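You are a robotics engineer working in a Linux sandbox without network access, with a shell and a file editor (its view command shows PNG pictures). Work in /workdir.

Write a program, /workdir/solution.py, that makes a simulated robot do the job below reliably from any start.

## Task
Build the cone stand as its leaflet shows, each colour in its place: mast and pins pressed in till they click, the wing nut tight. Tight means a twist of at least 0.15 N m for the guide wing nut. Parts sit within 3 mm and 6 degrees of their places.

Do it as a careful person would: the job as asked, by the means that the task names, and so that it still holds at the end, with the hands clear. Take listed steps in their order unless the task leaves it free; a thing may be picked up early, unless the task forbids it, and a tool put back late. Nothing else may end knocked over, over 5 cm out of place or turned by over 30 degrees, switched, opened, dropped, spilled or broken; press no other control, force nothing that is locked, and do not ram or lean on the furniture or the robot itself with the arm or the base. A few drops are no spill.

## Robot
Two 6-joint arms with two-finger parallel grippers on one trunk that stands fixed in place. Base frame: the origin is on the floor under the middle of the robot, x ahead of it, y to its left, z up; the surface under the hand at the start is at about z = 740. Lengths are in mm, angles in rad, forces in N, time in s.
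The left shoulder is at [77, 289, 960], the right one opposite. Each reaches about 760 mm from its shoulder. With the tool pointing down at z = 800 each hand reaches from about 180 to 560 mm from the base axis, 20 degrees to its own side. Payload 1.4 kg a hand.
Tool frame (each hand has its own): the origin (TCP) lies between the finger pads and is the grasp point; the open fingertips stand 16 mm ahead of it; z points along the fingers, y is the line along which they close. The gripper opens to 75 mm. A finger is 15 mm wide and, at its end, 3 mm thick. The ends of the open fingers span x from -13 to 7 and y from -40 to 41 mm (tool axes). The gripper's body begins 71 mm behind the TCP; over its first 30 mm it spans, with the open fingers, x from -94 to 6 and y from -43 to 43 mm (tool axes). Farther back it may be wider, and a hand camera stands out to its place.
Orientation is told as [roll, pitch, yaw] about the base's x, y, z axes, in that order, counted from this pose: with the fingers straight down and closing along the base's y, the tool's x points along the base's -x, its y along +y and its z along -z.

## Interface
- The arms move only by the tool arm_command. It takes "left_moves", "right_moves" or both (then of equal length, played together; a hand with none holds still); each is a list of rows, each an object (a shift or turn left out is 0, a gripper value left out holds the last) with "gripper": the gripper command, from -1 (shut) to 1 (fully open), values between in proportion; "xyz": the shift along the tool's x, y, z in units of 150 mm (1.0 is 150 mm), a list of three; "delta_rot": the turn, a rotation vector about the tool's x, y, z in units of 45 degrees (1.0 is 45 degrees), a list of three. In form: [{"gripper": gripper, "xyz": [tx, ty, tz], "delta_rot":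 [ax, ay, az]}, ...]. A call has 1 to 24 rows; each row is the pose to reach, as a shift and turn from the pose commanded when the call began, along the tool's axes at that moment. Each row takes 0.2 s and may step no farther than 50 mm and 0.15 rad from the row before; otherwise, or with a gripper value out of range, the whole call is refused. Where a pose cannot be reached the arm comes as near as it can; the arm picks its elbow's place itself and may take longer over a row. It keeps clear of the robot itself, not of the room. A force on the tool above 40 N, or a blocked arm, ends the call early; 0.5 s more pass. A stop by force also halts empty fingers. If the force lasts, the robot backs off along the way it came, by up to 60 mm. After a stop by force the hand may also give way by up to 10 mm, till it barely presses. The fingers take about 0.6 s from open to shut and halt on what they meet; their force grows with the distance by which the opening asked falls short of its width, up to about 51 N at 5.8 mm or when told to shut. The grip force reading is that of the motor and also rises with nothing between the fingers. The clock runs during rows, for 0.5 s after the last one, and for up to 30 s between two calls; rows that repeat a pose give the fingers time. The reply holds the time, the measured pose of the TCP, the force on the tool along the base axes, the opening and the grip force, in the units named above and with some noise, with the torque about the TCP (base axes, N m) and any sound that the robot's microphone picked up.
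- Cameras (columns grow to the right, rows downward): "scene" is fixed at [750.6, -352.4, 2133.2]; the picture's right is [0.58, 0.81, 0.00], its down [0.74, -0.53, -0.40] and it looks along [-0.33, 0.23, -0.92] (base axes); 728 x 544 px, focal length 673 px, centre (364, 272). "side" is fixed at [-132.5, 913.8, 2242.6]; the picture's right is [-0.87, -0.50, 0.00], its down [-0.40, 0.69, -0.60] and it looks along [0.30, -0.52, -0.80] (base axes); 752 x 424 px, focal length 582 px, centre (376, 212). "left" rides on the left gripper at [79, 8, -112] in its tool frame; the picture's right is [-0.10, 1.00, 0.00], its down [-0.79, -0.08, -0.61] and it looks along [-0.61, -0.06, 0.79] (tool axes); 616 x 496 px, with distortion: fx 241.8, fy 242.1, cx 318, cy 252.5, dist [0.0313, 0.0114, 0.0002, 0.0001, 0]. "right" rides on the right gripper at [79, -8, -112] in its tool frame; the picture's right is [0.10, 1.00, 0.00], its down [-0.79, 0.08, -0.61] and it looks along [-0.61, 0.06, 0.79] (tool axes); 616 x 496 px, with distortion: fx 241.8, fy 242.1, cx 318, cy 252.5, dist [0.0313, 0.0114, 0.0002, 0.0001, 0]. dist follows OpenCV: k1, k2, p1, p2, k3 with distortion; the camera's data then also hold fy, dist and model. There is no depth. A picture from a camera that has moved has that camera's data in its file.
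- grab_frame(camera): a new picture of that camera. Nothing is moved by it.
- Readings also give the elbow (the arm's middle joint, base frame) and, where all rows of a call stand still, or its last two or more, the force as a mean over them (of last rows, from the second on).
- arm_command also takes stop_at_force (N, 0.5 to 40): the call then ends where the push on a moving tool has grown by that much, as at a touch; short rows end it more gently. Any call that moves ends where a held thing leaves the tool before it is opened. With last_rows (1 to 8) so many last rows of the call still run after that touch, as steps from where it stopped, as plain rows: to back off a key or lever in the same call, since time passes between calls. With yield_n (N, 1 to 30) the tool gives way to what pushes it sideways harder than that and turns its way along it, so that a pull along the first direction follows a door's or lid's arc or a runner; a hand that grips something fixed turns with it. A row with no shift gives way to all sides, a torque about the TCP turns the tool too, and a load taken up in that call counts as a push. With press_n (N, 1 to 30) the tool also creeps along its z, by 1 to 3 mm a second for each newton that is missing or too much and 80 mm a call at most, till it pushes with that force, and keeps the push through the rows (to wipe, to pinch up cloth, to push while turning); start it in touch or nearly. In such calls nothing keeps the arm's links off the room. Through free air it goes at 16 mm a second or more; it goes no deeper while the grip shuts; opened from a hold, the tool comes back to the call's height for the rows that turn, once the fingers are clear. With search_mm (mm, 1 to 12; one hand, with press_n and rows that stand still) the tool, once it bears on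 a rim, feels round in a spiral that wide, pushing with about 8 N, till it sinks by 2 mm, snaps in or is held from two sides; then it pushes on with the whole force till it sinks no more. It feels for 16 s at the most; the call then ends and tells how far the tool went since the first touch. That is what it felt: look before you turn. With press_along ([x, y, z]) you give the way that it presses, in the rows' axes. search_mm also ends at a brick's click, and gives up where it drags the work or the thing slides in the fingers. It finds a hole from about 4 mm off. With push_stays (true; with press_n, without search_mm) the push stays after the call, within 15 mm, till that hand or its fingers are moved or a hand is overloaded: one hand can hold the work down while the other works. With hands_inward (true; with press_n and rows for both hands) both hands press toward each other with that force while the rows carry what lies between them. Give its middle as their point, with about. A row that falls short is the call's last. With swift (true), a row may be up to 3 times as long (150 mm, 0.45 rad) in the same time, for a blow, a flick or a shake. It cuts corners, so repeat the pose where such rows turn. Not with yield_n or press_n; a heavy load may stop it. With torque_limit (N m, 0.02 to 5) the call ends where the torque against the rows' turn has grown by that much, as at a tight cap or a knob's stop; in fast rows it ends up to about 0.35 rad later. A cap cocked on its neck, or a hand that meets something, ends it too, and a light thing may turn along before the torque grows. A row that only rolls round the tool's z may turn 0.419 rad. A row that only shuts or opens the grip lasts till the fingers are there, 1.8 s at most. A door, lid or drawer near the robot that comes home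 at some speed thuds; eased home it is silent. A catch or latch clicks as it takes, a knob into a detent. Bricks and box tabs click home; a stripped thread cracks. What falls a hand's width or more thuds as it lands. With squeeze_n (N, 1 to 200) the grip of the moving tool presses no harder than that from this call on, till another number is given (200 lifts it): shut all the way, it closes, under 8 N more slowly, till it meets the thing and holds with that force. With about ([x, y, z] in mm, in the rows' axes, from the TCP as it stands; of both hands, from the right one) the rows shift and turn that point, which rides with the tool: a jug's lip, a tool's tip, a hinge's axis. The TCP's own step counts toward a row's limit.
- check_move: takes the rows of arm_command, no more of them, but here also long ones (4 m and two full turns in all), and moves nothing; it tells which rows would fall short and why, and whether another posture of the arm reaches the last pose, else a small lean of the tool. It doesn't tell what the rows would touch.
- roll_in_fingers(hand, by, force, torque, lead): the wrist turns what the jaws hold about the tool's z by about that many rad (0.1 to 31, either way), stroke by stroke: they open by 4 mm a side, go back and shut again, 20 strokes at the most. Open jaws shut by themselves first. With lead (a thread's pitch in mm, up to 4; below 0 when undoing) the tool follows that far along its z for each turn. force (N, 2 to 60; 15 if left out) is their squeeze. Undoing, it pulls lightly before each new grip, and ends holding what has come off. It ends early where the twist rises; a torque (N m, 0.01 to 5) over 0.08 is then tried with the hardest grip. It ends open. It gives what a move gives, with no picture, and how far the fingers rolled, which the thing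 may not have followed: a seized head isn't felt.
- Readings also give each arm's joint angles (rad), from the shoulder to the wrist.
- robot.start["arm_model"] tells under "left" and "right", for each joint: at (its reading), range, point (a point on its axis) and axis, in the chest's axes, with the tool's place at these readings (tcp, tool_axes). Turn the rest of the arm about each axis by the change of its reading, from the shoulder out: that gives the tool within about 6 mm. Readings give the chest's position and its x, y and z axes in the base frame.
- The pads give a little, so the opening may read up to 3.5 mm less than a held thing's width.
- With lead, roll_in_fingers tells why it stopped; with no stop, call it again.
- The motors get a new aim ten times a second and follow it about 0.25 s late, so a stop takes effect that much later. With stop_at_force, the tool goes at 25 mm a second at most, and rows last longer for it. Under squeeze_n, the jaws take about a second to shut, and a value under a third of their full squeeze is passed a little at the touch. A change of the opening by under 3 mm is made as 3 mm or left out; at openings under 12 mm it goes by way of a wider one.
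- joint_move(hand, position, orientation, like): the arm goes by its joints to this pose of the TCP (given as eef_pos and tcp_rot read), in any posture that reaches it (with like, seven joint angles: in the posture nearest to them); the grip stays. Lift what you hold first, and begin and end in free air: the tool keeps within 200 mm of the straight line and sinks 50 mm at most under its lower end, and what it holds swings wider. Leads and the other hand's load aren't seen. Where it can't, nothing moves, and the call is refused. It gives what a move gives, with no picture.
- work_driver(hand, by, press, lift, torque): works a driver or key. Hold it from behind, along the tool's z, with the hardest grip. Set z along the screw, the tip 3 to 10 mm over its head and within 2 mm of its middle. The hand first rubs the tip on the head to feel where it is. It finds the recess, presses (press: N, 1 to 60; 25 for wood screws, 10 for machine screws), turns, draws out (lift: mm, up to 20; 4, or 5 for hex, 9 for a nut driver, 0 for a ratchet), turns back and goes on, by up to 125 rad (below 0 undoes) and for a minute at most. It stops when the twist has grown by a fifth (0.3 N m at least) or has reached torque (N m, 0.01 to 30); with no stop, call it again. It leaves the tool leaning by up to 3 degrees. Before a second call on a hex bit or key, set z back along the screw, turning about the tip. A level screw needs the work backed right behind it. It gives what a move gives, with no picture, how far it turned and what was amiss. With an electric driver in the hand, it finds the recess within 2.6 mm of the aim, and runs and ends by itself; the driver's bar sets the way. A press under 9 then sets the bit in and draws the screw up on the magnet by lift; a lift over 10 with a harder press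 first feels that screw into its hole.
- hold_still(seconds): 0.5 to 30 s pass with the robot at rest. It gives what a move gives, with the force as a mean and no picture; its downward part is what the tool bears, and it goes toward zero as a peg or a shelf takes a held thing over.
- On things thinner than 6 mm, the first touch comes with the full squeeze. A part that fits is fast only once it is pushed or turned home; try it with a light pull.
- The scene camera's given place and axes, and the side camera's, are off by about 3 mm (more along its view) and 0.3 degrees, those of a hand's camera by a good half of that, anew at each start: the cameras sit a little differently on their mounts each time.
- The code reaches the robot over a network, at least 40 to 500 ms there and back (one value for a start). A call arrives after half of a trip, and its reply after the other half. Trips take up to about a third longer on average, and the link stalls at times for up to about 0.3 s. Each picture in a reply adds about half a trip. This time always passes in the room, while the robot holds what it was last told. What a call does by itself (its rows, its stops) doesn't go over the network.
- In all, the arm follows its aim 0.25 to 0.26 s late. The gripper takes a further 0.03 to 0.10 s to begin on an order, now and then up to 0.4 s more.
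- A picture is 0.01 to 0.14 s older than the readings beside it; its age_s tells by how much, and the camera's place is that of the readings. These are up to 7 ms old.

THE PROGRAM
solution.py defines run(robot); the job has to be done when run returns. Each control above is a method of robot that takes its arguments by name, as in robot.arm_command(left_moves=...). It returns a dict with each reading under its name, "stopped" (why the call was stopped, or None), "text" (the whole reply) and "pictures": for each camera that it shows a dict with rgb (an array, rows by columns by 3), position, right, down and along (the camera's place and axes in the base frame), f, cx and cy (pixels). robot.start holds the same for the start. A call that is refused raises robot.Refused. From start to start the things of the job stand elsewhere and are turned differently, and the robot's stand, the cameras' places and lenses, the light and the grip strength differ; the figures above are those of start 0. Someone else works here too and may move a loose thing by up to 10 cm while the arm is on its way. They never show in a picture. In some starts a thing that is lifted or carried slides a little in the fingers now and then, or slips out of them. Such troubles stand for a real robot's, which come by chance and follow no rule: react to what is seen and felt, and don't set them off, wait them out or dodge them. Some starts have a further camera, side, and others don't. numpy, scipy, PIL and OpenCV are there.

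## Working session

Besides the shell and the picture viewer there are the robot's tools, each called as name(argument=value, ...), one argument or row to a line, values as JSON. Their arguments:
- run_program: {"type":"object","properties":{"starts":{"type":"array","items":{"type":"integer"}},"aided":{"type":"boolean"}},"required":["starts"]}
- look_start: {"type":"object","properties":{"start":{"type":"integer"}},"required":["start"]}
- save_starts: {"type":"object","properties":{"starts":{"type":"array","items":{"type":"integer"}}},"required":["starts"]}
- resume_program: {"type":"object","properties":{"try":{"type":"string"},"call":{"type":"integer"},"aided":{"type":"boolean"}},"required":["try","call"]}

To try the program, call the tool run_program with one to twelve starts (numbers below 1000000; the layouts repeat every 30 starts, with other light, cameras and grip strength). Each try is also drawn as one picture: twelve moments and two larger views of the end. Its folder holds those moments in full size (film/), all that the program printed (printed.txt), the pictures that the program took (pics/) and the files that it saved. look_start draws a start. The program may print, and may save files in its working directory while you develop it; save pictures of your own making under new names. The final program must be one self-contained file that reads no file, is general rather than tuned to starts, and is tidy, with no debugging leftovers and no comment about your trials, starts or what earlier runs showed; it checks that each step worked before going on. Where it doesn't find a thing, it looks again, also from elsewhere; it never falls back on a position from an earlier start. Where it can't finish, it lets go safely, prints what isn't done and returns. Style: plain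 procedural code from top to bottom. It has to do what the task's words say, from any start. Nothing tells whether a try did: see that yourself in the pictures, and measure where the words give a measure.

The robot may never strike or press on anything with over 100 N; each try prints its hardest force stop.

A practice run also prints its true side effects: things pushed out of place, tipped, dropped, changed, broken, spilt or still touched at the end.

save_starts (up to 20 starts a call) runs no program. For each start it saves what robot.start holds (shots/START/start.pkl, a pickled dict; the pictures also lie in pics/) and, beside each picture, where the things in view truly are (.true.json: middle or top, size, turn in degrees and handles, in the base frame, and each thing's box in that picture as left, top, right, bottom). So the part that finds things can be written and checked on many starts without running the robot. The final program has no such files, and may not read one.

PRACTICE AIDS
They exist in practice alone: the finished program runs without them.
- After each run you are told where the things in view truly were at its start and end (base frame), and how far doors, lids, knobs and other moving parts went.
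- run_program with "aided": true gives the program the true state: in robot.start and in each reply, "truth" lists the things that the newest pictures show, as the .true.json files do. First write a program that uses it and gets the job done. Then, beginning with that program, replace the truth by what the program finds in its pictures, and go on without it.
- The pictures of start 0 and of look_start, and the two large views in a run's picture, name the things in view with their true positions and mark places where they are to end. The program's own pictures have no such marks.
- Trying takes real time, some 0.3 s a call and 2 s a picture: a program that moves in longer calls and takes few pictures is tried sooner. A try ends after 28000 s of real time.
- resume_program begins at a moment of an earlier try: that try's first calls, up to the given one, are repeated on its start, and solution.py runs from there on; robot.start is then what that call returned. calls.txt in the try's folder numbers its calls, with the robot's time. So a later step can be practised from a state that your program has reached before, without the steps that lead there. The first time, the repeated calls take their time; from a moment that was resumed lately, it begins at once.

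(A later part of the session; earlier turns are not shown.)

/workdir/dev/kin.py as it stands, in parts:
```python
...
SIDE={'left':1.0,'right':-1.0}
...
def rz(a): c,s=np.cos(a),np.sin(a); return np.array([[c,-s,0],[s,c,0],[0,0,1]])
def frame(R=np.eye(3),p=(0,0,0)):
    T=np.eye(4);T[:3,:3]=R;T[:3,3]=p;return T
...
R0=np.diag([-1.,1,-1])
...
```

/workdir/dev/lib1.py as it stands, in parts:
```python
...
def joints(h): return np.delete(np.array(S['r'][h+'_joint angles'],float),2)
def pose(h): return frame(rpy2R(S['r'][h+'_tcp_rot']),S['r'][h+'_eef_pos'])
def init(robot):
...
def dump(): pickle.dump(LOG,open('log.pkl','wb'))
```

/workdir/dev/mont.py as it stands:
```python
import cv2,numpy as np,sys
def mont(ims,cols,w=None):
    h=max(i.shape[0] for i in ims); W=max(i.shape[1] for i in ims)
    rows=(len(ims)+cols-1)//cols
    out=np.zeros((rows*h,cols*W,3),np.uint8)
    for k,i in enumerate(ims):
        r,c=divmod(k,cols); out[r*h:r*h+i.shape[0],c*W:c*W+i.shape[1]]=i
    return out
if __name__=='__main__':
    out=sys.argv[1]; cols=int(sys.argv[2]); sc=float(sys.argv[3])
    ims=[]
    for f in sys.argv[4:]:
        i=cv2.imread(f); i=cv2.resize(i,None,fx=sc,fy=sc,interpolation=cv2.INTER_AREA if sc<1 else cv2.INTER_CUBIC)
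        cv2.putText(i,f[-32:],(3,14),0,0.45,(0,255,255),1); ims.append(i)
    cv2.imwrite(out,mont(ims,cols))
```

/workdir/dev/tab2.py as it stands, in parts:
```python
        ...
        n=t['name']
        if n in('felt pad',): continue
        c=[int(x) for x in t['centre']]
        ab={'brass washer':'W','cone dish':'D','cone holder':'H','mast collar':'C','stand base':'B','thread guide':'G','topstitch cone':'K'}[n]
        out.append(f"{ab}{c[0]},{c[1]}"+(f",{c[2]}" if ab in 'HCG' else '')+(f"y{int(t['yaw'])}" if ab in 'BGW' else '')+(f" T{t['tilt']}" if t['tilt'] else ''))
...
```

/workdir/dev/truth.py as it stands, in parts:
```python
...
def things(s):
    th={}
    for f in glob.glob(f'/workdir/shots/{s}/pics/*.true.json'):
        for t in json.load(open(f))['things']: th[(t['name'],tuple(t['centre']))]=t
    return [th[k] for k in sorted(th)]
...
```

View /workdir/dev/m1.png

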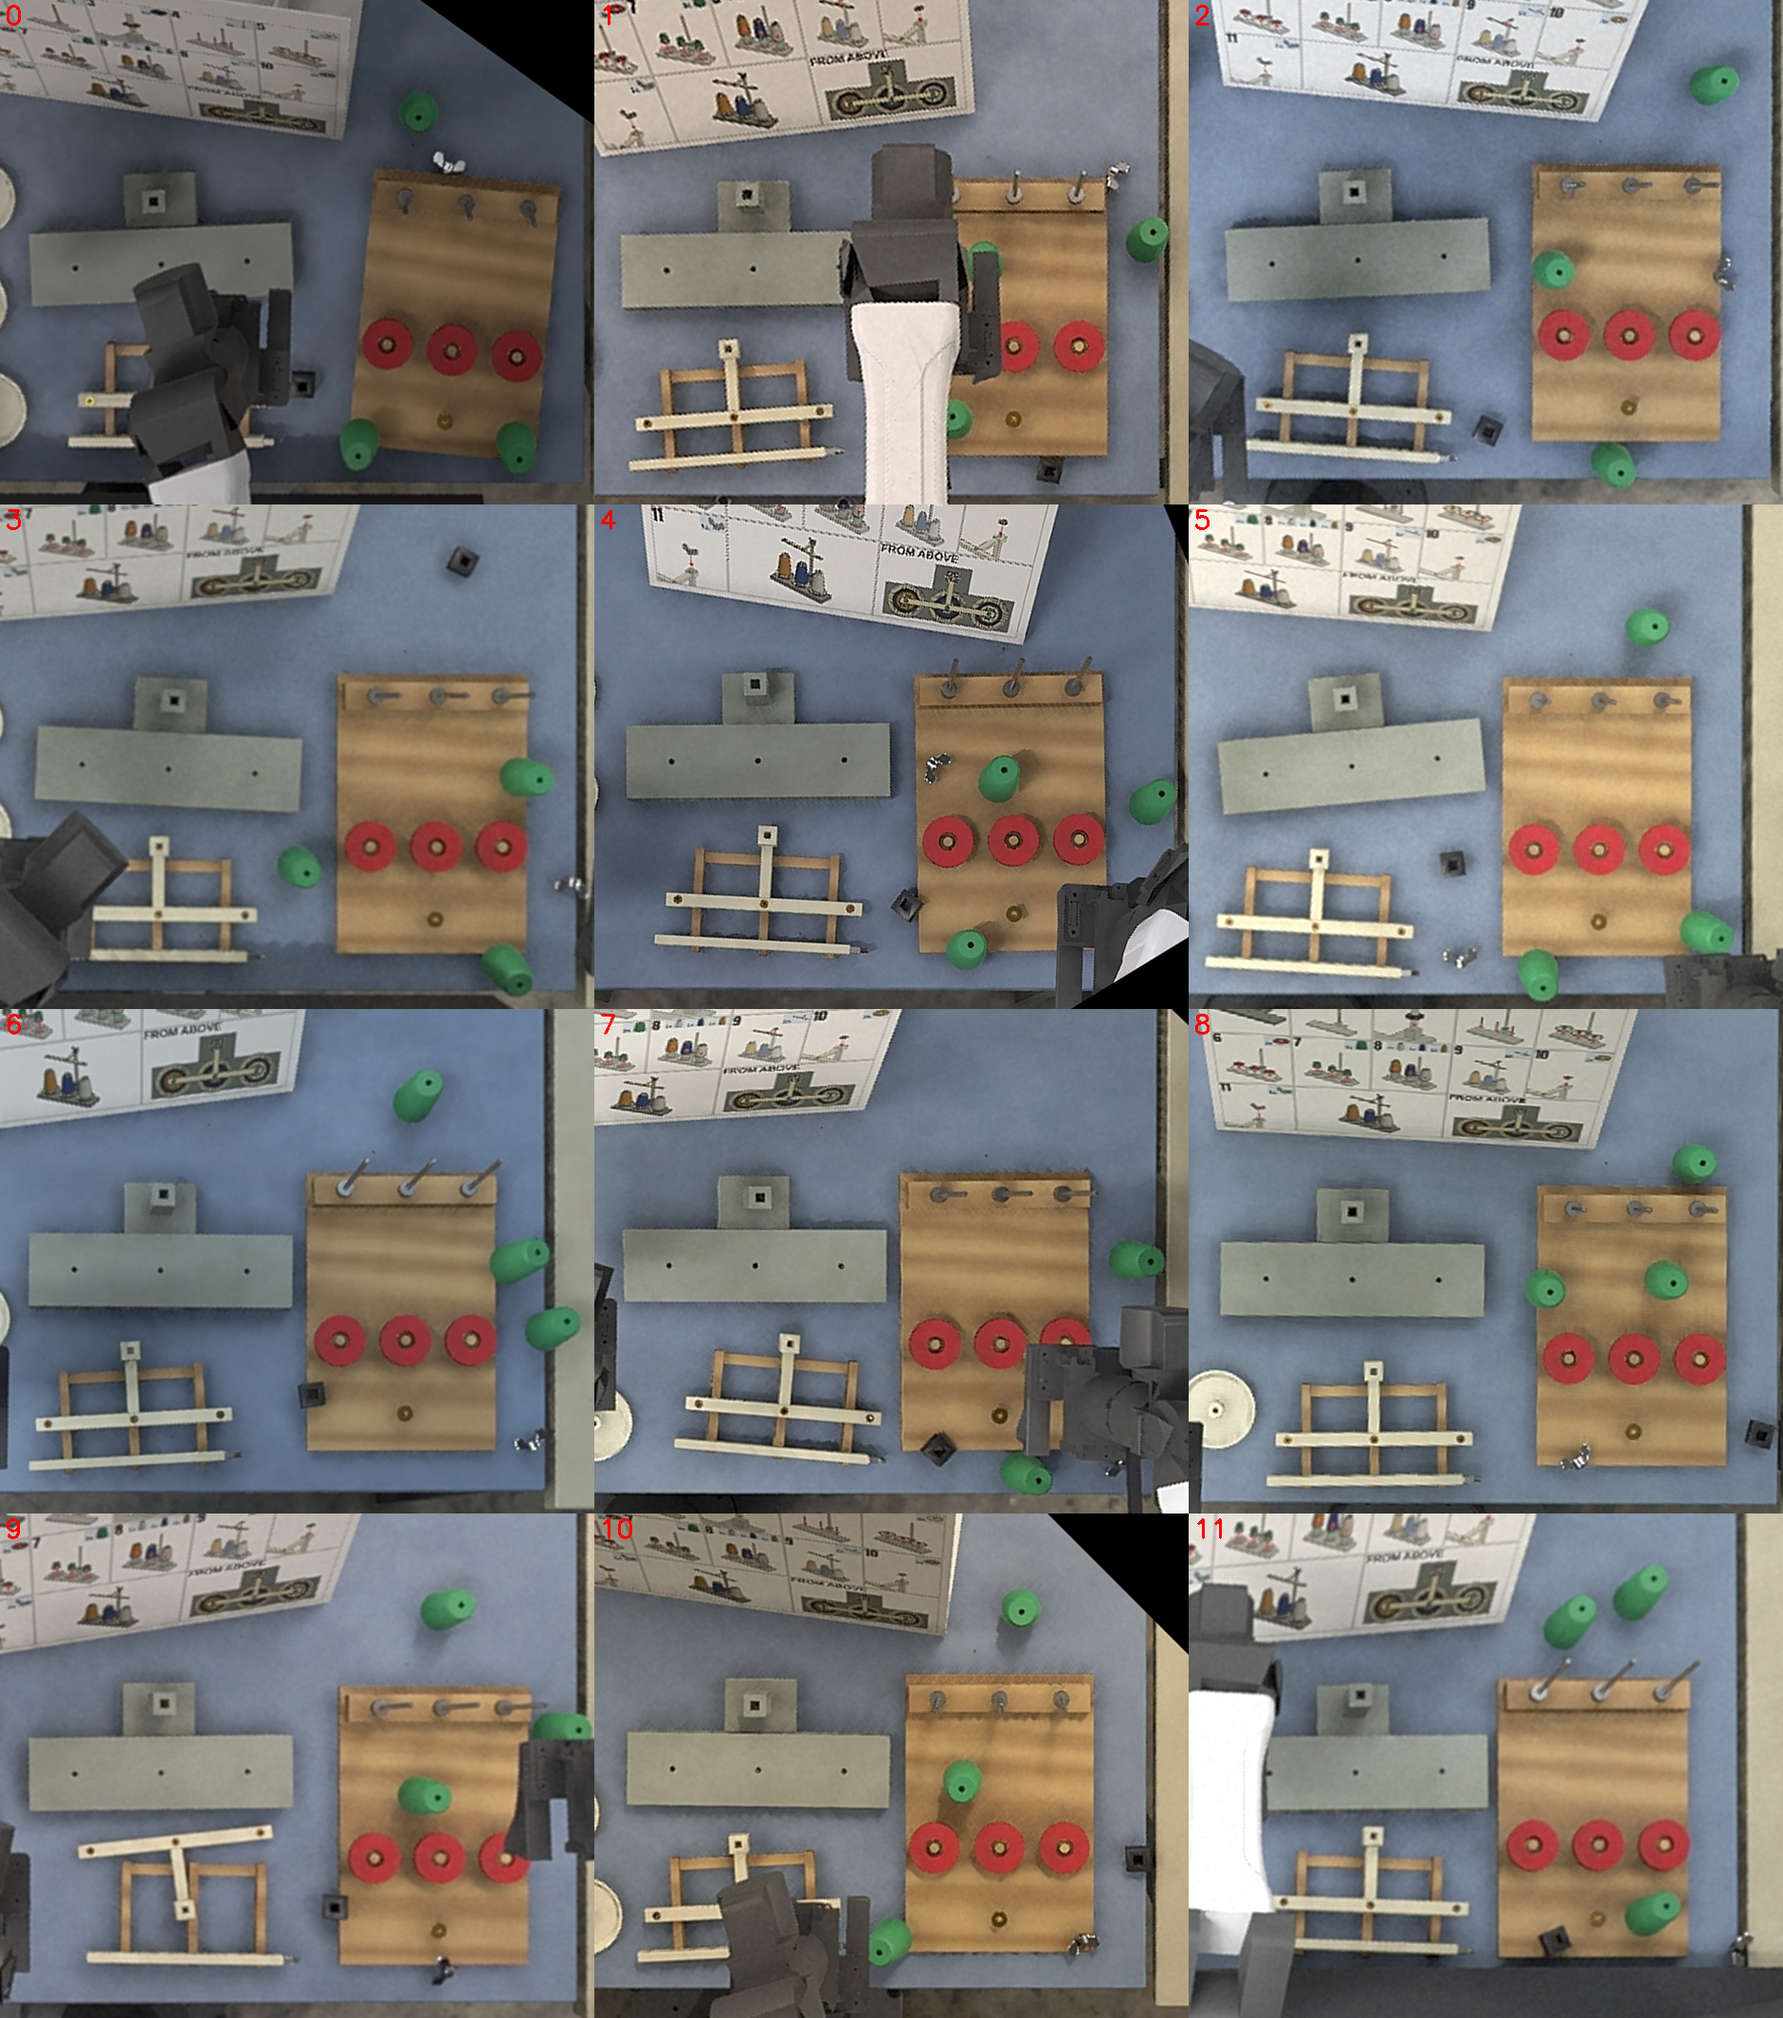

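View /workdir/dev/m2.png

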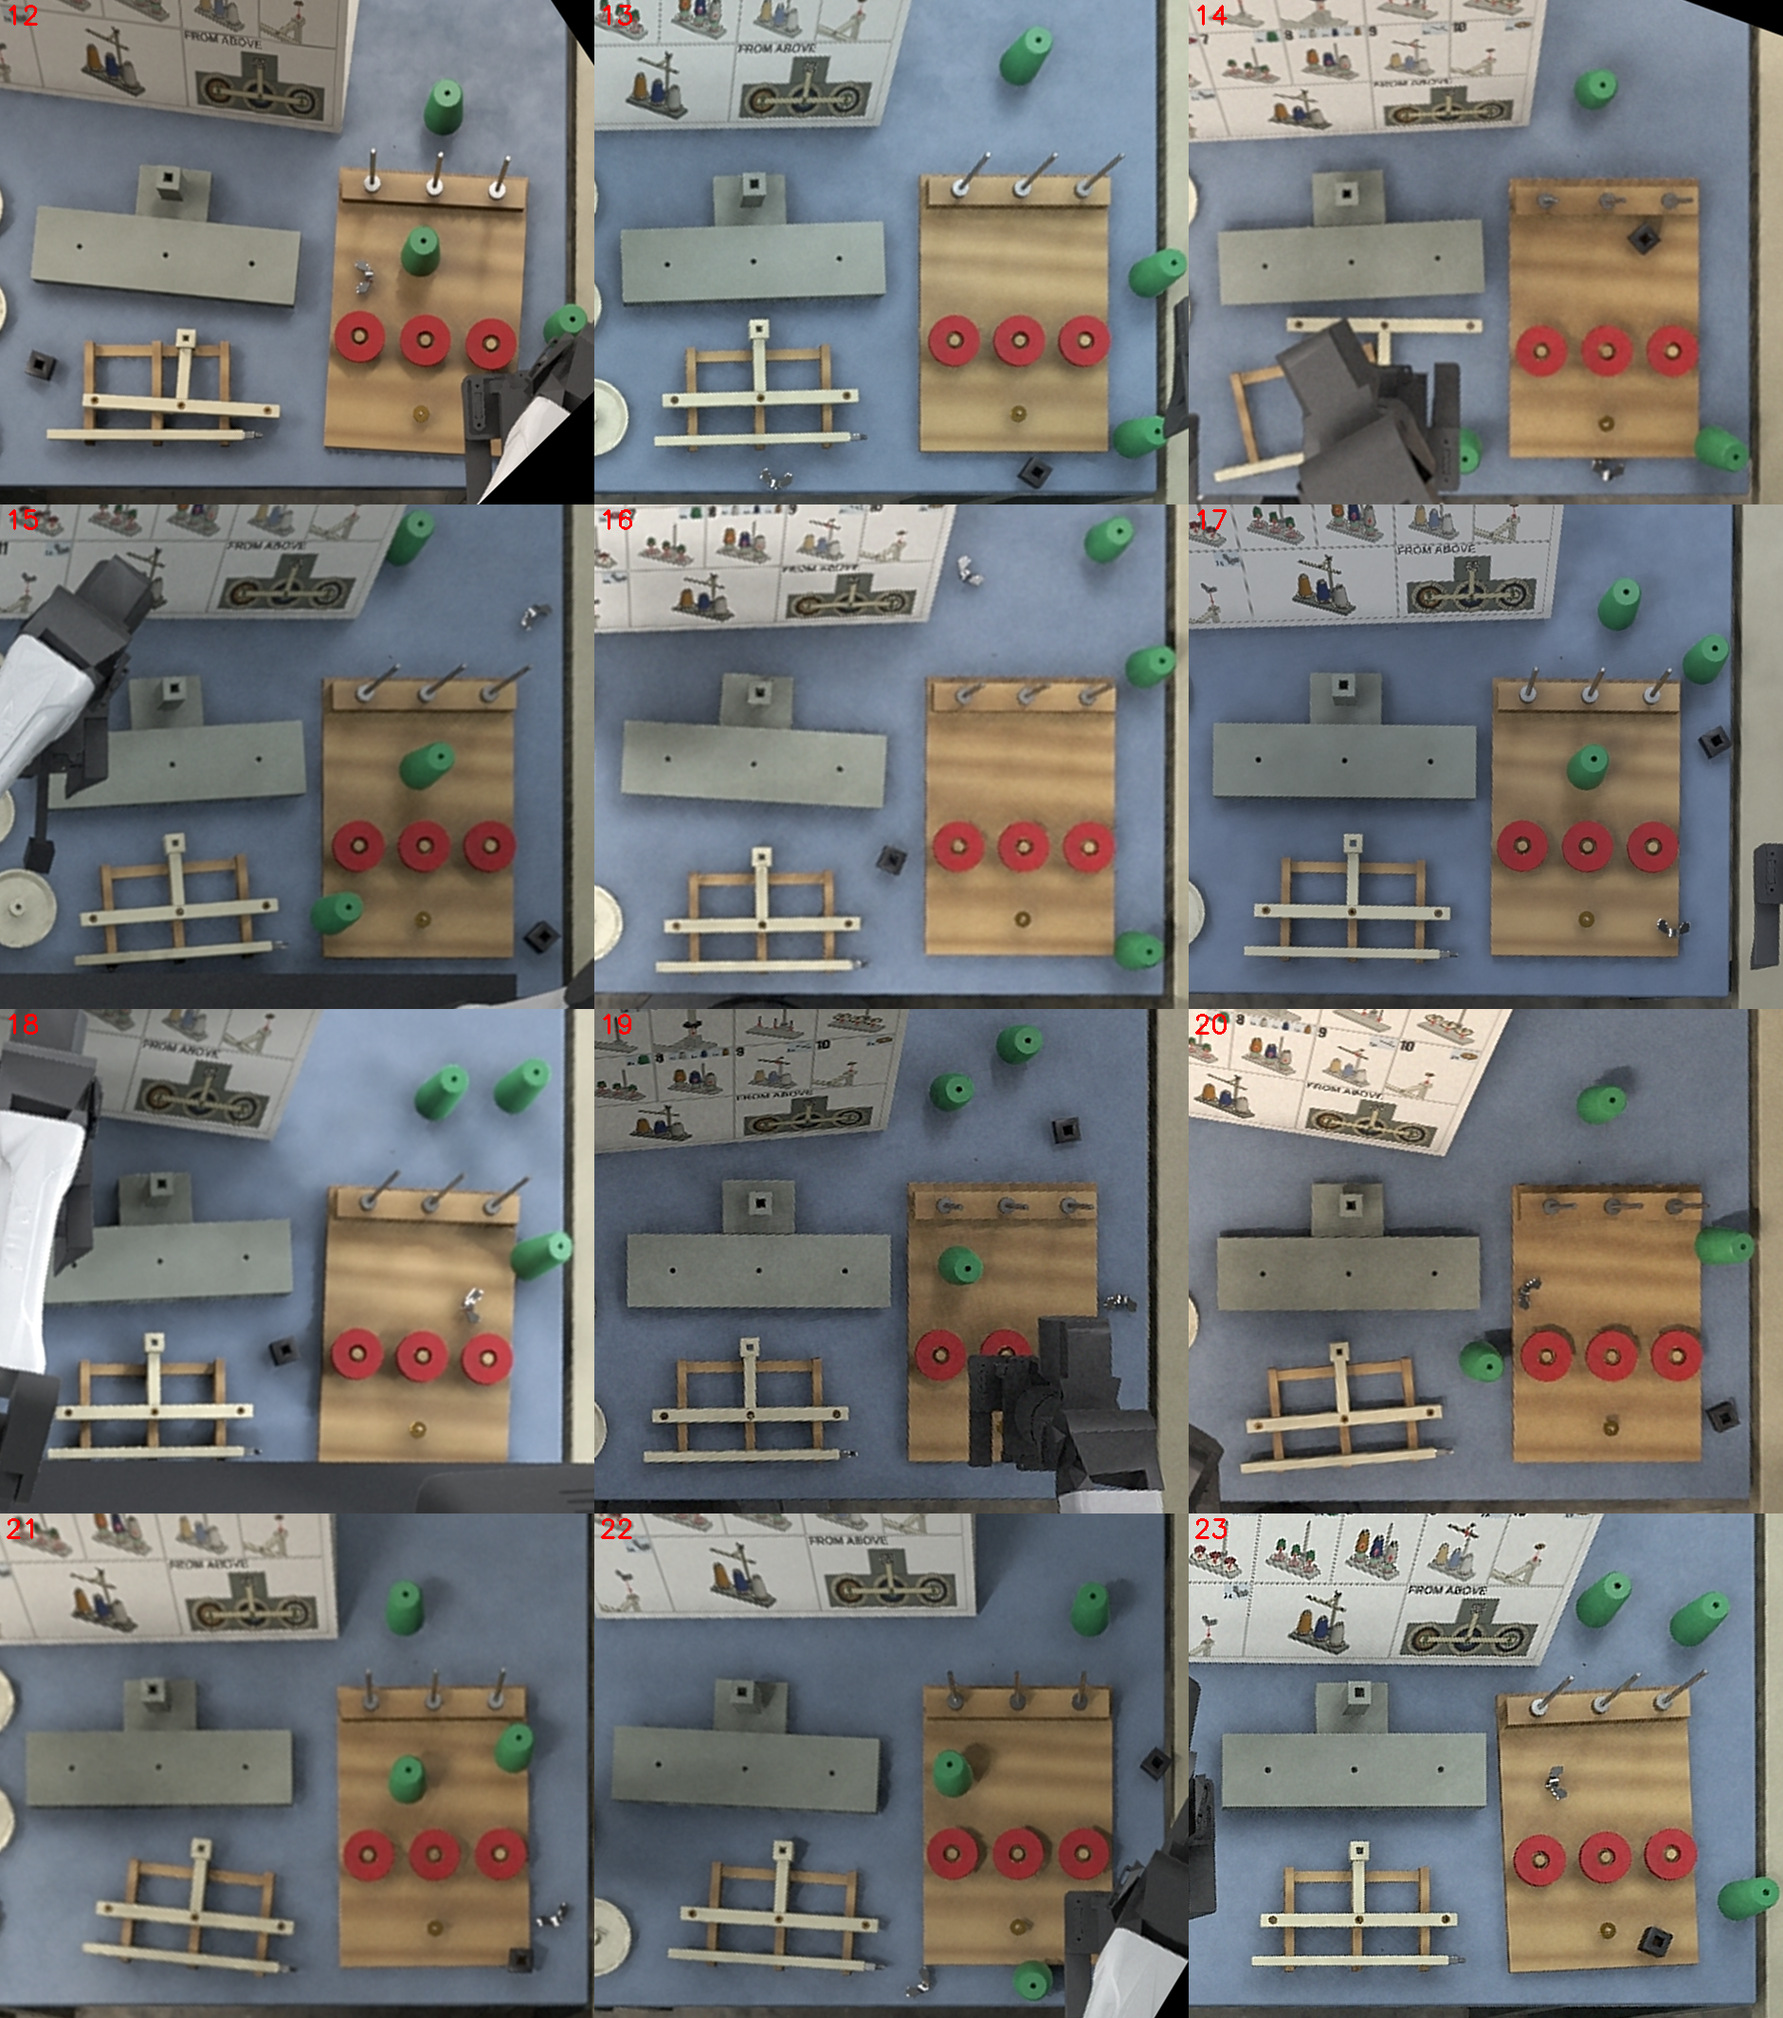

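View /workdir/dev/m3.png

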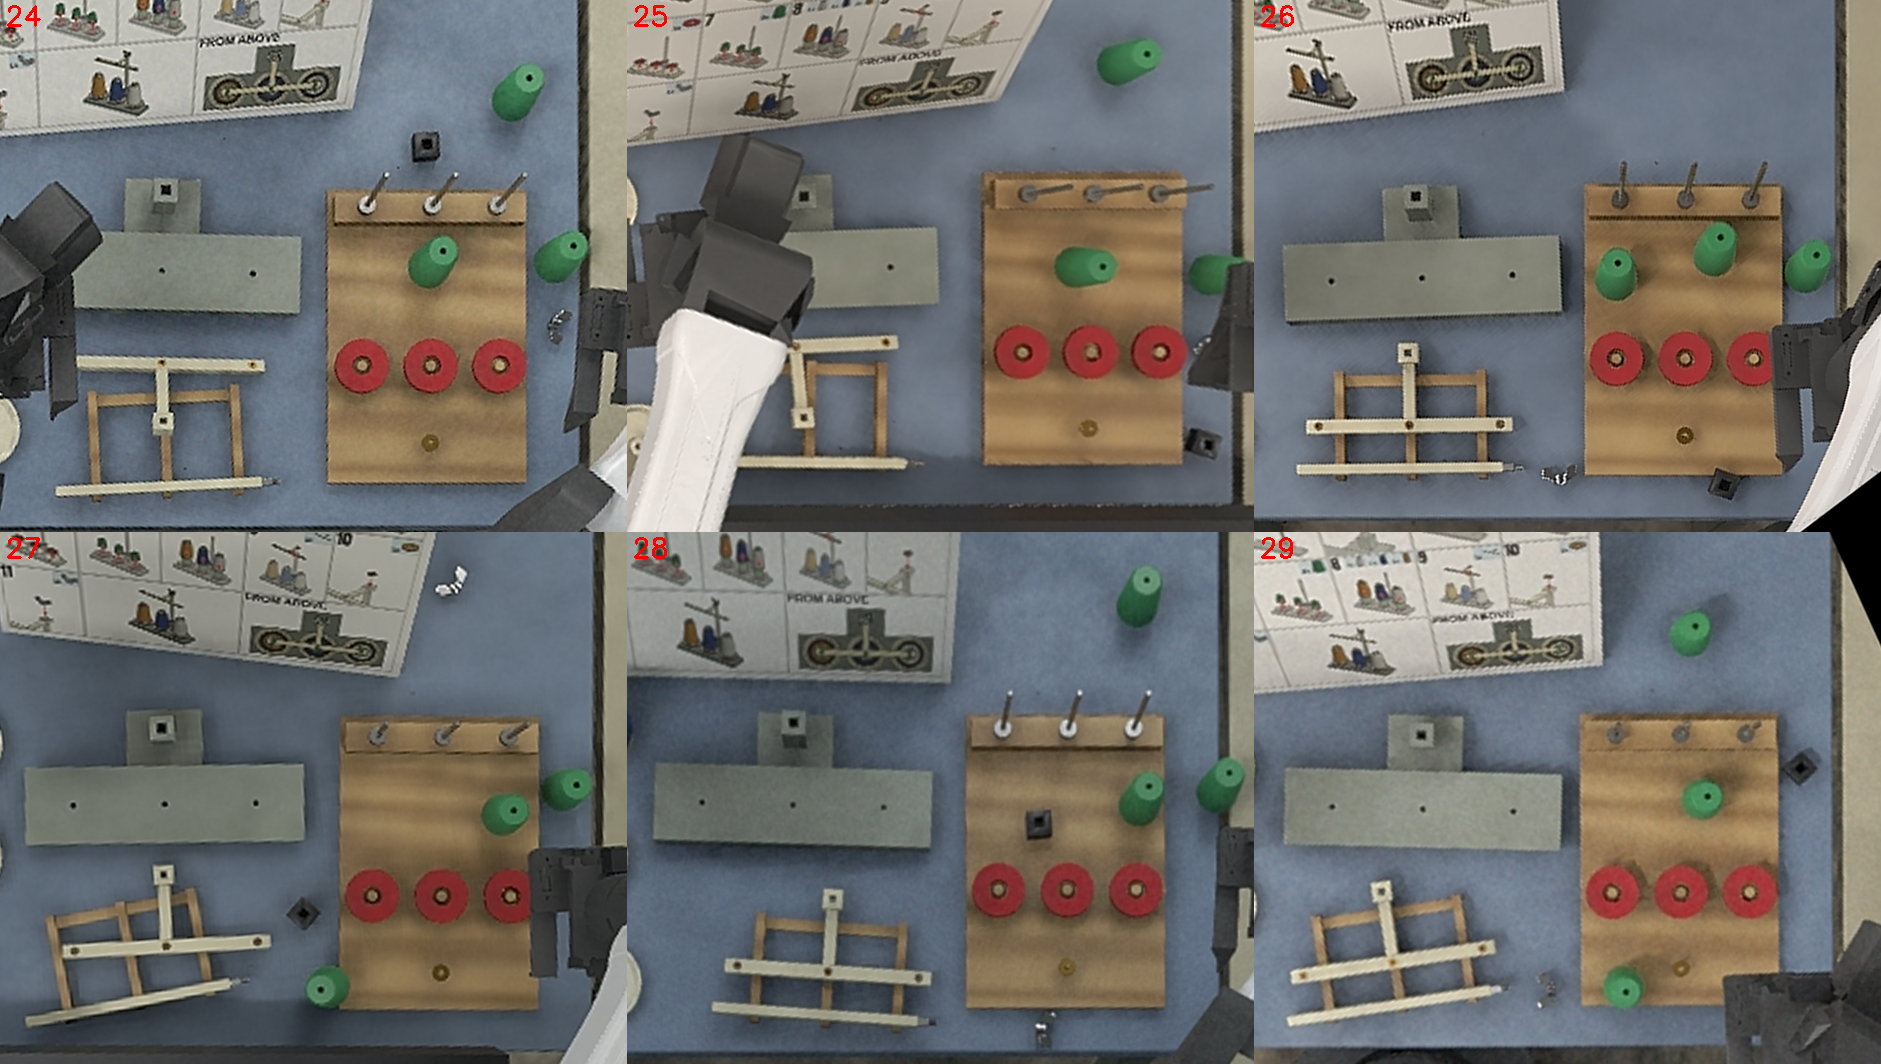

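```bash
cd /workdir/dev
cat > vis.py <<'E'
import numpy as np, cv2
from kin import *
def unit(v): return v/np.maximum(np.linalg.norm(v,axis=-1,keepdims=True),1e-9)
def apply(T,P): return P@T[:3,:3].T+T[:3,3]
def inv(T): return frame(T[:3,:3].T,-T[:3,:3].T@T[:3,3])
def expm(v): return frame(cv2.Rodrigues(np.asarray(v[3:],float))[0],v[:3])
def logm(T): return np.r_[T[:3,3],Rot.from_matrix(T[:3,:3]).as_rotvec()]
def seg(a,b,n1,n2,n=None):
    a,b=np.array(a,float),np.array(b,float);L=np.linalg.norm(b-a);n=n or int(np.clip(L/1.5,3,60))
    P=a+(b-a)*((np.arange(n)+0.5)/n)[:,None]
    return np.hstack([P,np.tile(np.r_[(b-a)/n,n1,n2],(n,1))])
def circ(z,r,nz,nr,at=(0,0),slope=0,n=None):
    n=n or int(np.clip(r*4,16,80));a=np.arange(n)*2*np.pi/n;e=np.c_[np.cos(a),np.sin(a),0*a]
    return np.hstack([r*e+(*at,z),np.c_[-e[:,1],e[:,0],0*a]*2*np.pi*r/n,np.tile((0,0,nz),(n,1)),unit(nr*e+(0,0,slope))])
def box(x,y,z,skip=''):
    lim=np.array([x,y,z],float);E=[];I=np.eye(3)
    for k in range(3):
        i,j=(k+1)%3,(k+2)%3
        for si in (0,1):
            for sj in (0,1):
                if 'xyz'[i]+'-+'[si] in skip or 'xyz'[j]+'-+'[sj] in skip: continue
                c=I[i]*lim[i,si]+I[j]*lim[j,sj]
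                E.append(seg(c+I[k]*lim[k,0],c+I[k]*lim[k,1],I[i]*(2*si-1),I[j]*(2*sj-1)))
    return dict(edges=E,solids=[np.c_[np.vstack([I,-I]),np.r_[lim[:,1],-lim[:,0]]]],cones=[])
def cone(z0,r0,z1,r1,at=(0,0),rims='bt'):
    s=(r0-r1)/(z1-z0);a=np.arange(12)*np.pi/6;N=unit(np.c_[np.cos(a),np.sin(a),0*a+s])
    d=np.sum(N*(np.c_[np.cos(a),np.sin(a),0*a]*r0*0.97+(*at,z0)),1)
    E=[circ(z,r,nz,1,at,s) for z,r,nz,k in ((z0,r0,-1,'b'),(z1,r1,1,'t')) if k in rims]
    return dict(edges=E,solids=[np.vstack([np.c_[N,d],[0,0,1,z1],[0,0,-1,-z0]])],cones=[(z0,r0,z1,r1,*at)])
def hole(z,r,at=(0,0),up=1): return dict(edges=[circ(z,r,up,0,at,up)],solids=[],cones=[])
def sqhole(z,h,at=(0,0),up=1):
    c=np.array([(h,h,z),(-h,h,z),(-h,-h,z),(h,-h,z)])+(*at,0);n=(0,0,up)
    return dict(edges=[seg(c[i],c[i-1],n,n,5) for i in range(4)],solids=[],cones=[])
def shape(*parts):
    return dict(edges=np.vstack([e for p in parts for e in p['edges']] or [np.zeros((0,12))]),solids=[s for p in parts for s in p['solids']],cones=[c for p in parts for c in p['cones']])
def outline(S,eye):
    """all samples (point, step) in the part's frame and which face the eye"""
    E=S['edges'];v=unit(eye-E[:,:3]);f1=np.sum(v*E[:,6:9],1);f2=np.sum(v*E[:,9:12],1)
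    P=[E[:,:6]];ok=[np.maximum(f1,f2)>0.12]
    for z0,r0,z1,r1,cx,cy in S['cones']:
        d=eye-(cx,cy,0);c=(r0+(r1-r0)*(d[2]-z0)/(z1-z0))/max(np.hypot(d[0],d[1]),1e-6)
        for sg in (1,-1):
            a=np.arctan2(d[1],d[0])+sg*np.arccos(np.clip(c,-1,1));e=np.array([np.cos(a),np.sin(a),0])
            L=seg(e*r0+(cx,cy,z0),e*r1+(cx,cy,z1),e,e,int(np.clip(round((z1-z0)/10)*5,3,40)))[:,:6];P.append(L);ok.append(np.full(len(L),abs(c)<0.98))
    return np.vstack(P),np.concatenate(ok)
def blocked(solids,eye,P,shrink=0.4):
    out=np.zeros(len(P),bool);D=P-eye
    for s in solids:
        a=s[:,3]-shrink-s[:,:3]@eye;b=D@s[:,:3].T
        with np.errstate(divide='ignore',invalid='ignore'): t=a/b
        out|=np.where(b<0,t,0).max(1)<np.minimum(np.where(b>=0,t,1).min(1),1)
    return out
def pix(p,Y):
    z=np.maximum(Y[...,2],1);x=Y[...,0]/z;y=Y[...,1]/z;r=x*x+y*y
    k=p.get('dist',np.zeros(5));g=1+k[0]*r+k[1]*r*r
    return np.stack([p['f']*(x*g+2*k[2]*x*y+k[3]*(r+2*x*x))+p['cx'],p.get('fy',p['f'])*(y*g+k[2]*(r+2*y*y)+2*k[3]*x*y)+p['cy']],-1)
def camT(p):
    u,_,vt=np.linalg.svd(np.array([p['right'],p['down'],p['along']]).T);return frame(u@vt,p['position'])
def find_edges(img,uv,n,R,K=3):
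    s=np.arange(-2*R-4,2*R+5)*0.5;t=np.c_[-n[:,1],n[:,0]];prof=0
    for o in (-1,0,1):
        m=(uv[:,None]+s[None,:,None]*n[:,None]+o*t[:,None]).astype(np.float32)
        prof=prof+cv2.remap(img,m[...,0],m[...,1],cv2.INTER_CUBIC,borderMode=cv2.BORDER_REPLICATE)/3
    k=np.arange(-3,4)*0.5;k=k*np.exp(-k*k/(2*0.65**2));k/=np.sum(k*np.arange(-3,4)*0.5)
    g=np.linalg.norm(cv2.filter2D(prof,-1,k[None].astype(np.float32)),axis=2)[:,3:-3];s=s[3:-3]
    a,b,c=g[:,:-2],g[:,1:-1],g[:,2:];pk=np.where((b>a)&(b>=c),b,0)
    off=s[1:-1]+0.25*(a-c)/np.minimum(a-2*b+c,-1e-6)
    i=np.argsort(-pk,1)[:,:K]
    return np.take_along_axis(off,i,1),np.take_along_axis(pk,i,1)
E
cat > models0.py <<'E'
from vis import *
DIM=dict(b_h=20,b_x0=-40,b_x1=40,b_y=145,t_h=10,t_x=100,t_y=40,s_x=75,s_w=13,s_h=45,s_hole=5.3,p_y=95,p_r=3.3,
 h_r0=22,h_r1=15,h_h=50,h_hole=3.5,pad_r=28,pad_h=6,pad_hole=9.5,
 d_r=43,d_h=8,d_ri=40,d_hub=8,d_hubh=16,d_hole=3.5,
 c_w=13,c_h=14,c_hole=5.4,
 g_x=75,g_y=108,g_w=7,g_h=8,g_z0=2,g_sw=6,g_boss=11,g_bh=12,g_hole=3.7,g_eye=5,
 m_w=5,m_l=215,m_tw=3.5,m_tl=11.5,m_sr=2.5,m_sl=10,
 bd_x=152,bd_y=105,bd_h=8,bl_x0=118,bl_x1=148,bl_y=100,bl_h=24,
 pin_r=3,pin_l=75,pin_fr=9,pin_fh=3,w_r=9,w_hole=3.2,w_h=2,
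 k_r0=30,k_r1=20,k_z0=5,k_z1=108,k_tr=14,k_h=115,k_hole=11)
def mk(kind,D):
    g=lambda *k:[D[x] for x in k]
    if kind=='base':
        sx,sw=g('s_x','s_w')
        return shape(box(g('b_x0','b_x1'),(-D['b_y'],D['b_y']),(0,D['b_h'])),box(g('b_x1','t_x'),(-D['t_y'],D['t_y']),(0,D['t_h']),'x-'),
          box((sx-sw,sx+sw),(-sw,sw),g('t_h','s_h')),sqhole(D['s_h'],D['s_hole'],(sx,0)),*[hole(D['b_h'],D['p_r'],(0,k*D['p_y'])) for k in(-1,0,1)])
    if kind=='holder': return shape(cone(0,D['h_r0'],D['h_h'],D['h_r1']),hole(D['h_h'],D['h_hole']))
    if kind=='pad': return shape(cone(0,D['pad_r'],D['pad_h'],D['pad_r']),hole(D['pad_h'],D['pad_hole']))
    if kind=='dish': return shape(hole(D['d_h'],D['d_r']),hole(D['d_h'],D['d_ri']),cone(3,D['d_hub'],D['d_hubh'],D['d_hub'],rims='t'),hole(D['d_hubh'],D['d_hole']))
    if kind=='collar': w=D['c_w'];return shape(box((-w,w),(-w,w),(0,D['c_h'])),sqhole(D['c_h'],D['c_hole']))
    if kind=='guide':
        x,w,b,sw=g('g_x','g_w','g_boss','g_sw');z=(D['g_z0'],D['g_z0']+D['g_h'])
        return shape(box((-x-w,-x+w),(-D['g_y'],D['g_y']),z),box((-x+w,-b),(-sw,sw),z,'x-x+'),box((-b,b),(-b,b),(0,D['g_bh'])),sqhole(D['g_bh'],D['g_hole']),*[hole(z[1],D['g_eye'],(-x,k*95)) for k in(-1,0,1)])
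    if kind=='mast':
        w,l,tw,tl=g('m_w','m_l','m_tw','m_tl')
        return shape(box((-w,w),(-w,w),(0,l)),box((-tw,tw),(-tw,tw),(l,l+tl),'z-'),cone(l+tl,D['m_sr'],l+tl+D['m_sl'],D['m_sr'],rims='t'))
    if kind=='board': return shape(box((-D['bd_x'],D['bd_x']),(-D['bd_y'],D['bd_y']),(0,D['bd_h'])),box(g('bl_x0','bl_x1'),(-D['bl_y'],D['bl_y']),g('bd_h','bl_h')))
    if kind=='pin': return shape(cone(0,D['pin_fr'],D['pin_fh'],D['pin_fr']),cone(D['pin_fh'],D['pin_r'],D['pin_l'],D['pin_r'],rims='t'))
    if kind=='washer': return shape(cone(0,D['w_r'],D['w_h'],D['w_r'],rims='t'),hole(D['w_h'],D['w_hole']))
    if kind=='cone': return shape(cone(D['k_z0'],D['k_r0'],D['k_z1'],D['k_r1']),hole(D['k_h'],D['k_tr']),hole(D['k_h'],D['k_hole']))
def gripper(w):
    from scipy.spatial import ConvexHull
    out=[]
    for s in(1,-1):
        V=[(x,s*(w/2+y),z) for x,z,y0,y1 in((6,16,0,3),(-3,16,0,3),(6,-62,3,27),(-90,-62,3,27),(-90,-48,3,24),(6,-48,3,24)) for y in(y0,y1)]
        e=ConvexHull(V).equations;out.append(np.c_[e[:,:3],-e[:,3]+2])
    out+=box((-94,8),(-66,66),(-92,-58))['solids']+box((-75,-13),(-31,31),(-200,-90))['solids']
    return out
E
cat > ba.py <<'E'
"""offline bundle adjustment with free cameras, object poses and dimensions"""
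from models0 import *
import pickle,scipy.sparse as sp,scipy.sparse.linalg as spl
def toolT(r,h): return frame(Rot.from_euler('xyz',r[h+'_tcp_rot']).as_matrix()@R0,r[h+'_eef_pos'])
def view(e):
    p=e['pic'];v=dict(p=p,img=p['rgb'].astype(np.float32),C=camT(p),C0=camT(p),e=e)
    h=e['h']
    if h in SIDE: v['mount']=inv(toolT(e['r'],h))@v['C'];v['grip']=gripper(e['r'][h+'_width'])
    return v
def samples(v,o,objs,SH):
    S=SH[o['kind']];M=inv(v['C'])@o['T'];eye=inv(M)[:3,3]
    P,ok=outline(S,eye);Y=apply(M,P[:,:3]);uv=pix(v['p'],Y);H,W=v['img'].shape[:2]
    ok&=(Y[:,2]>30)&(uv[:,0]>4)&(uv[:,0]<W-5)&(uv[:,1]>4)&(uv[:,1]<H-5)
    i=np.flatnonzero(ok)
    if len(i)<6: return None
    Wp=apply(o['T'],P[i,:3]);bad=np.zeros(len(i),bool)
    for q in objs:
        Ti=inv(q['T']);bad|=blocked(SH[q['kind']]['solids'],apply(Ti,v['C'][:3,3]),apply(Ti,Wp),0.4 if q is o else -0.0 if q['kind']!='board' else 0.4)
    if 'grip' in v: bad|=blocked(v['grip'],v['mount'][:3,3],apply(v['mount'],Y[i]))
    i=i[~bad]
    if len(i)<6: return None
    d=pix(v['p'],apply(M,P[i,:3]+P[i,3:6]))-uv[i];L=np.linalg.norm(d,axis=1);t=unit(d)
    return i,uv[i],np.c_[t[:,1],-t[:,0]],np.minimum(L/2,1),P[i,:3],M,eye
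def solve(V,objs,D,dims=(),Rs=(12,8,5,3,2,2),camsig=(15,0.08),freecam=True,verbose=False):
    nv,no=len(V),len(objs);N=6*nv+6*no+len(dims);kinds={o['kind'] for o in objs}
    for R in Rs:
        SH={k:mk(k,D) for k in kinds};dS={}
        for di,dn in enumerate(dims):
            for k in kinds:
                s=mk(k,{**D,dn:D[dn]+1e-4})
                if s['edges'].shape==SH[k]['edges'].shape and (np.any(s['edges']!=SH[k]['edges']) or s['cones']!=SH[k]['cones']): dS.setdefault(k,[]).append((di,s))
                elif s['edges'].shape!=SH[k]['edges'].shape: D[dn]+=2e-4
        blocks=[]
        for vi,v in enumerate(V):
            for oi,o in enumerate(objs):
                if o.get('skip'): continue
                s=samples(v,o,objs,SH)
                if s is None: continue
                i,uv,n,w,P,M,eye=s;off,st=find_edges(v['img'],uv,n,R)
                Y=apply(M,P);G=np.stack([np.sum((pix(v['p'],Y+e*0.01)-uv)*n,1)/0.01 for e in np.eye(3)],1)
                Go=G@M[:3,:3];J=[-G,-np.cross(Y,G),Go,np.cross(P,Go)];idx=list(range(6*vi,6*vi+6))+list(range(6*nv+6*oi,6*nv+6*oi+6))
                for di,s2 in dS.get(o['kind'],[]):
                    J.append(np.sum((outline(s2,eye)[0][i,:3]-P)*Go,1)[:,None]/1e-4);idx.append(6*nv+6*no+di)
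                blocks.append((np.array(idx),np.hstack(J),off,st,w,vi,oi,uv,n))
        A0=np.zeros((N,N));b0=np.zeros(N)
        for vi,v in enumerate(V):
            sg=np.repeat(v.get('sig',camsig),3);k=slice(6*vi,6*vi+6);A0[k,k]=np.diag(1/sg**2);b0[k]=logm(inv(v['C'])@v['C0'])/sg**2
        for oi,o in enumerate(objs):
            sg=np.array(o['sig'],float);k=slice(6*nv+6*oi,6*nv+6*oi+6);A0[k,k]=np.diag(1/sg**2);b0[k]=logm(inv(o['T'])@o['T0'])/sg**2
        for di in range(len(dims)): A0[6*nv+6*no+di,6*nv+6*no+di]=1.0
        x=np.zeros(N)
        for sig in np.geomspace(R/2,max(R/6,0.4),5):
            A=A0.copy();b=b0.copy();res=[]
            for idx,J,off,st,w,vi,oi,uv,n in blocks:
                r=off-(J@x[idx])[:,None];q=np.clip((st-3)/12,0,1)*(st/np.maximum(st[:,:1],1e-6))*np.exp(-r*r/(2*sig*sig));q/=q.sum(1,keepdims=True)+0.1
                ww=q.sum(1)*w/sig**2*0.3;A[np.ix_(idx,idx)]+=J.T@(J*ww[:,None]);b[idx]+=J.T@((q*off).sum(1)*w/sig**2*0.3)
                res.append((vi,oi,uv,n,q.sum(1),(q*r).sum(1)/np.maximum(q.sum(1),1e-6)))
            x=np.linalg.solve(A,b)
        for vi,v in enumerate(V): v['C']=v['C']@expm(x[6*vi:6*vi+6])
        for oi,o in enumerate(objs): o['T']=o['T']@expm(x[6*nv+6*oi:6*nv+6*oi+6])
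        for di,dn in enumerate(dims): D[dn]+=x[6*nv+6*no+di]
    cov=np.linalg.inv(A)
    for vi,v in enumerate(V):
        q=np.concatenate([r[4] for r in res if r[0]==vi]+[[0]]);rr=np.concatenate([r[5] for r in res if r[0]==vi]+[[0]])
        v['res']=[r for r in res if r[0]==vi];v['q']=(len(q),q.mean(),np.sqrt((q*rr*rr).sum()/(q.sum()+1e-6)));v['cov']=cov[6*vi:6*vi+6,6*vi:6*vi+6]
    return np.sqrt(np.diag(cov))[6*nv+6*no:]
def draw(v,sc=2,crop=None):
    im=cv2.resize(v['p']['rgb'][:,:,::-1],None,fx=sc,fy=sc,interpolation=cv2.INTER_CUBIC)
    for vi,oi,uv,n,q,r in v['res']:
        for a,b in zip(uv,q): cv2.circle(im,tuple(np.round((a+0.5)*sc-0.5).astype(int)),0 if sc<3 else 1,(0,255,0) if b>0.4 else (0,0,255),-1)
    return im if crop is None else im[int(crop[1]*sc):int(crop[3]*sc),int(crop[0]*sc):int(crop[2]*sc)]
def scene_objs(s):
    from truth import things
    O=[];up=[1,1,.02,1e-4,1e-4,1e-4];th=things(s)
    def add(kind,T,sig): O.append(dict(kind=kind,T=T,T0=T.copy(),sig=sig))
    for t in th:
        c=np.array(t['centre']);c[2]=t['foot_top_z'][0];yaw=np.radians(t['yaw']);n=t['name']
        if t['tilt']: continue
        if n=='stand base': add('base',frame(rz(yaw+np.pi/2),c)@frame(p=(-30,0,0)),[.3,.3,.02,1e-4,1e-4,.005])
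        if n=='cone dish': add('dish',frame(p=c),up)
        if n=='felt pad': add('pad',frame(p=c),[1,1,.5,.01,.01,1e-4])
        if n=='cone holder': add('holder',frame(p=c),up)
        if n=='topstitch cone': add('cone',frame(p=c),up)
        if n=='mast collar': add('collar',frame(rz(yaw),c),[1,1,.02,1e-4,1e-4,.02])
        if n=='brass washer': add('washer',frame(p=c),[1,1,.5,.01,.01,1e-4]);Bd=frame(rz(yaw+np.pi),(c[0],c[1],740))@frame(p=(110,0,0));add('board',Bd,[3,3,.02,1e-4,1e-4,.02])
        if n=='thread guide': add('guide',frame(rz(yaw+np.pi/2),c)@frame(p=(35,0,0)),[1,1,.5,.02,.02,.02])
    for k in(-1,0,1): add('pin',Bd@frame(p=(133,68*k,24)),[3,3,2,.03,.03,1e-4])
    return O
E
cat > c1.py <<'E'
from ba import *
from mont import mont
import sys,time
np.set_printoptions(precision=2,suppress=True,linewidth=170)
s=3
L=[e for e in pickle.load(open(f'../runs/005_start{s}/log.pkl','rb')) if e['tag']=='base']
V=[view(e) for e in L];O=scene_objs(s);D=dict(DIM)
t=time.time()
for o in O: o['sig0']=o['sig'];o['sig']=[1e-3]*3+[1e-5]*3
for v in V: solve([v],O,D,Rs=(20,14,8,5,3));print(v['e']['h'],np.array(v['q']),logm(inv(v['C0'])@v['C'])*[1,1,1,57.3,57.3,57.3])
print(time.time()-t)
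cv2.imwrite('m1.png',mont([draw(v,1.5,(0,0,616,330)) for v in V[:44:8]],2))
pickle.dump([v['C'] for v in V],open('c3.pkl','wb'))
E
python3 c1.py | head -30
```

```text
right [1748.      0.7     0.53] [ 9.41  6.04 -3.42  1.25 -2.69  2.15]
right [1925.      0.69    0.53] [ 8.35  6.66 -3.45  1.67 -2.33  2.56]
right [1951.      0.63    0.55] [ 8.01  4.09 -2.31  0.77 -2.99  2.3 ]
right [1869.      0.71    0.54] [ 5.15 -0.02  1.31 -1.08 -2.63  2.17]
right [1589.      0.67    0.52] [ 8.5   4.8  -4.41  1.52 -3.14  2.17]
right [1882.      0.65    0.54] [ 5.28 -0.44 -1.61 -0.78 -2.89  1.92]
right [1841.      0.64    0.53] [ 7.75  3.26 -3.01  0.63 -2.81  1.98]
right [1655.      0.69    0.51] [ 7.19  6.53 -2.85  1.49 -2.2   2.46]
right [1819.      0.65    0.53] [ 8.    5.43 -2.67  1.23 -2.54  2.18]
right [1474.      0.67    0.52] [ 4.34  0.53 -1.09 -0.8  -2.68  2.24]
right [1507.      0.64    0.54] [ 7.09  1.96 -2.3   0.33 -3.26  2.03]
right [1491.      0.6     0.55] [ 8.14  2.86 -2.69  0.63 -2.92  1.92]
right [1964.      0.64    0.55] [ 4.71 -0.68 -2.9  -0.54 -2.79  1.81]
right [1859.      0.65    0.52] [ 9.45  5.37 -4.2   1.35 -2.87  1.99]
right [2464.      0.64    0.56] [10.29  5.18 -4.04  1.15 -2.77  2.13]
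right [1531.      0.67    0.51] [ 8.58  6.28 -2.67  1.5  -3.07  2.24]
right [1197.      0.66    0.52] [ 8.12 -0.62 -1.17 -0.18 -2.93  1.66]
right [2307.      0.67    0.49] [ 8.8   2.39 -3.44  0.36 -2.93  1.82]
right [2196.      0.64    0.51] [ 7.39  3.22 -2.16  0.34 -3.11  2.29]
right [1861.      0.66    0.54] [ 5.95 -0.1  -1.72 -0.61 -3.02  1.97]
right [1662.      0.61    0.53] [ 8.46  2.09 -3.55  0.44 -2.94  1.76]
right [2051.      0.64    0.53] [ 8.46  2.95 -3.86  0.53 -2.88  1.83]
left [2561.      0.64    0.58] [ 3.15 -0.91  0.69 -0.64 -0.72  3.11]
left [2269.      0.63    0.56] [ 2.5  -0.75  1.8  -0.5  -0.99  3.29]
left [2336.      0.72    0.49] [ 6.86  4.68  0.85  1.01 -1.58  2.71]
left [2058.      0.66    0.53] [ 4.88 -2.41  1.82 -0.94 -1.19  2.97]
left [2451.      0.67    0.55] [ 3.88  3.38  0.06  0.77 -0.72  3.27]
left [1960.      0.64    0.55] [ 0.39  1.26  0.11 -0.1  -0.63  3.44]
left [2700.      0.71    0.49] [ 6.01  4.78  0.96  1.26 -1.5   2.55]
left [2278.      0.66    0.56] [ 5.05  2.88 -0.13  0.24 -1.02  3.26]
```

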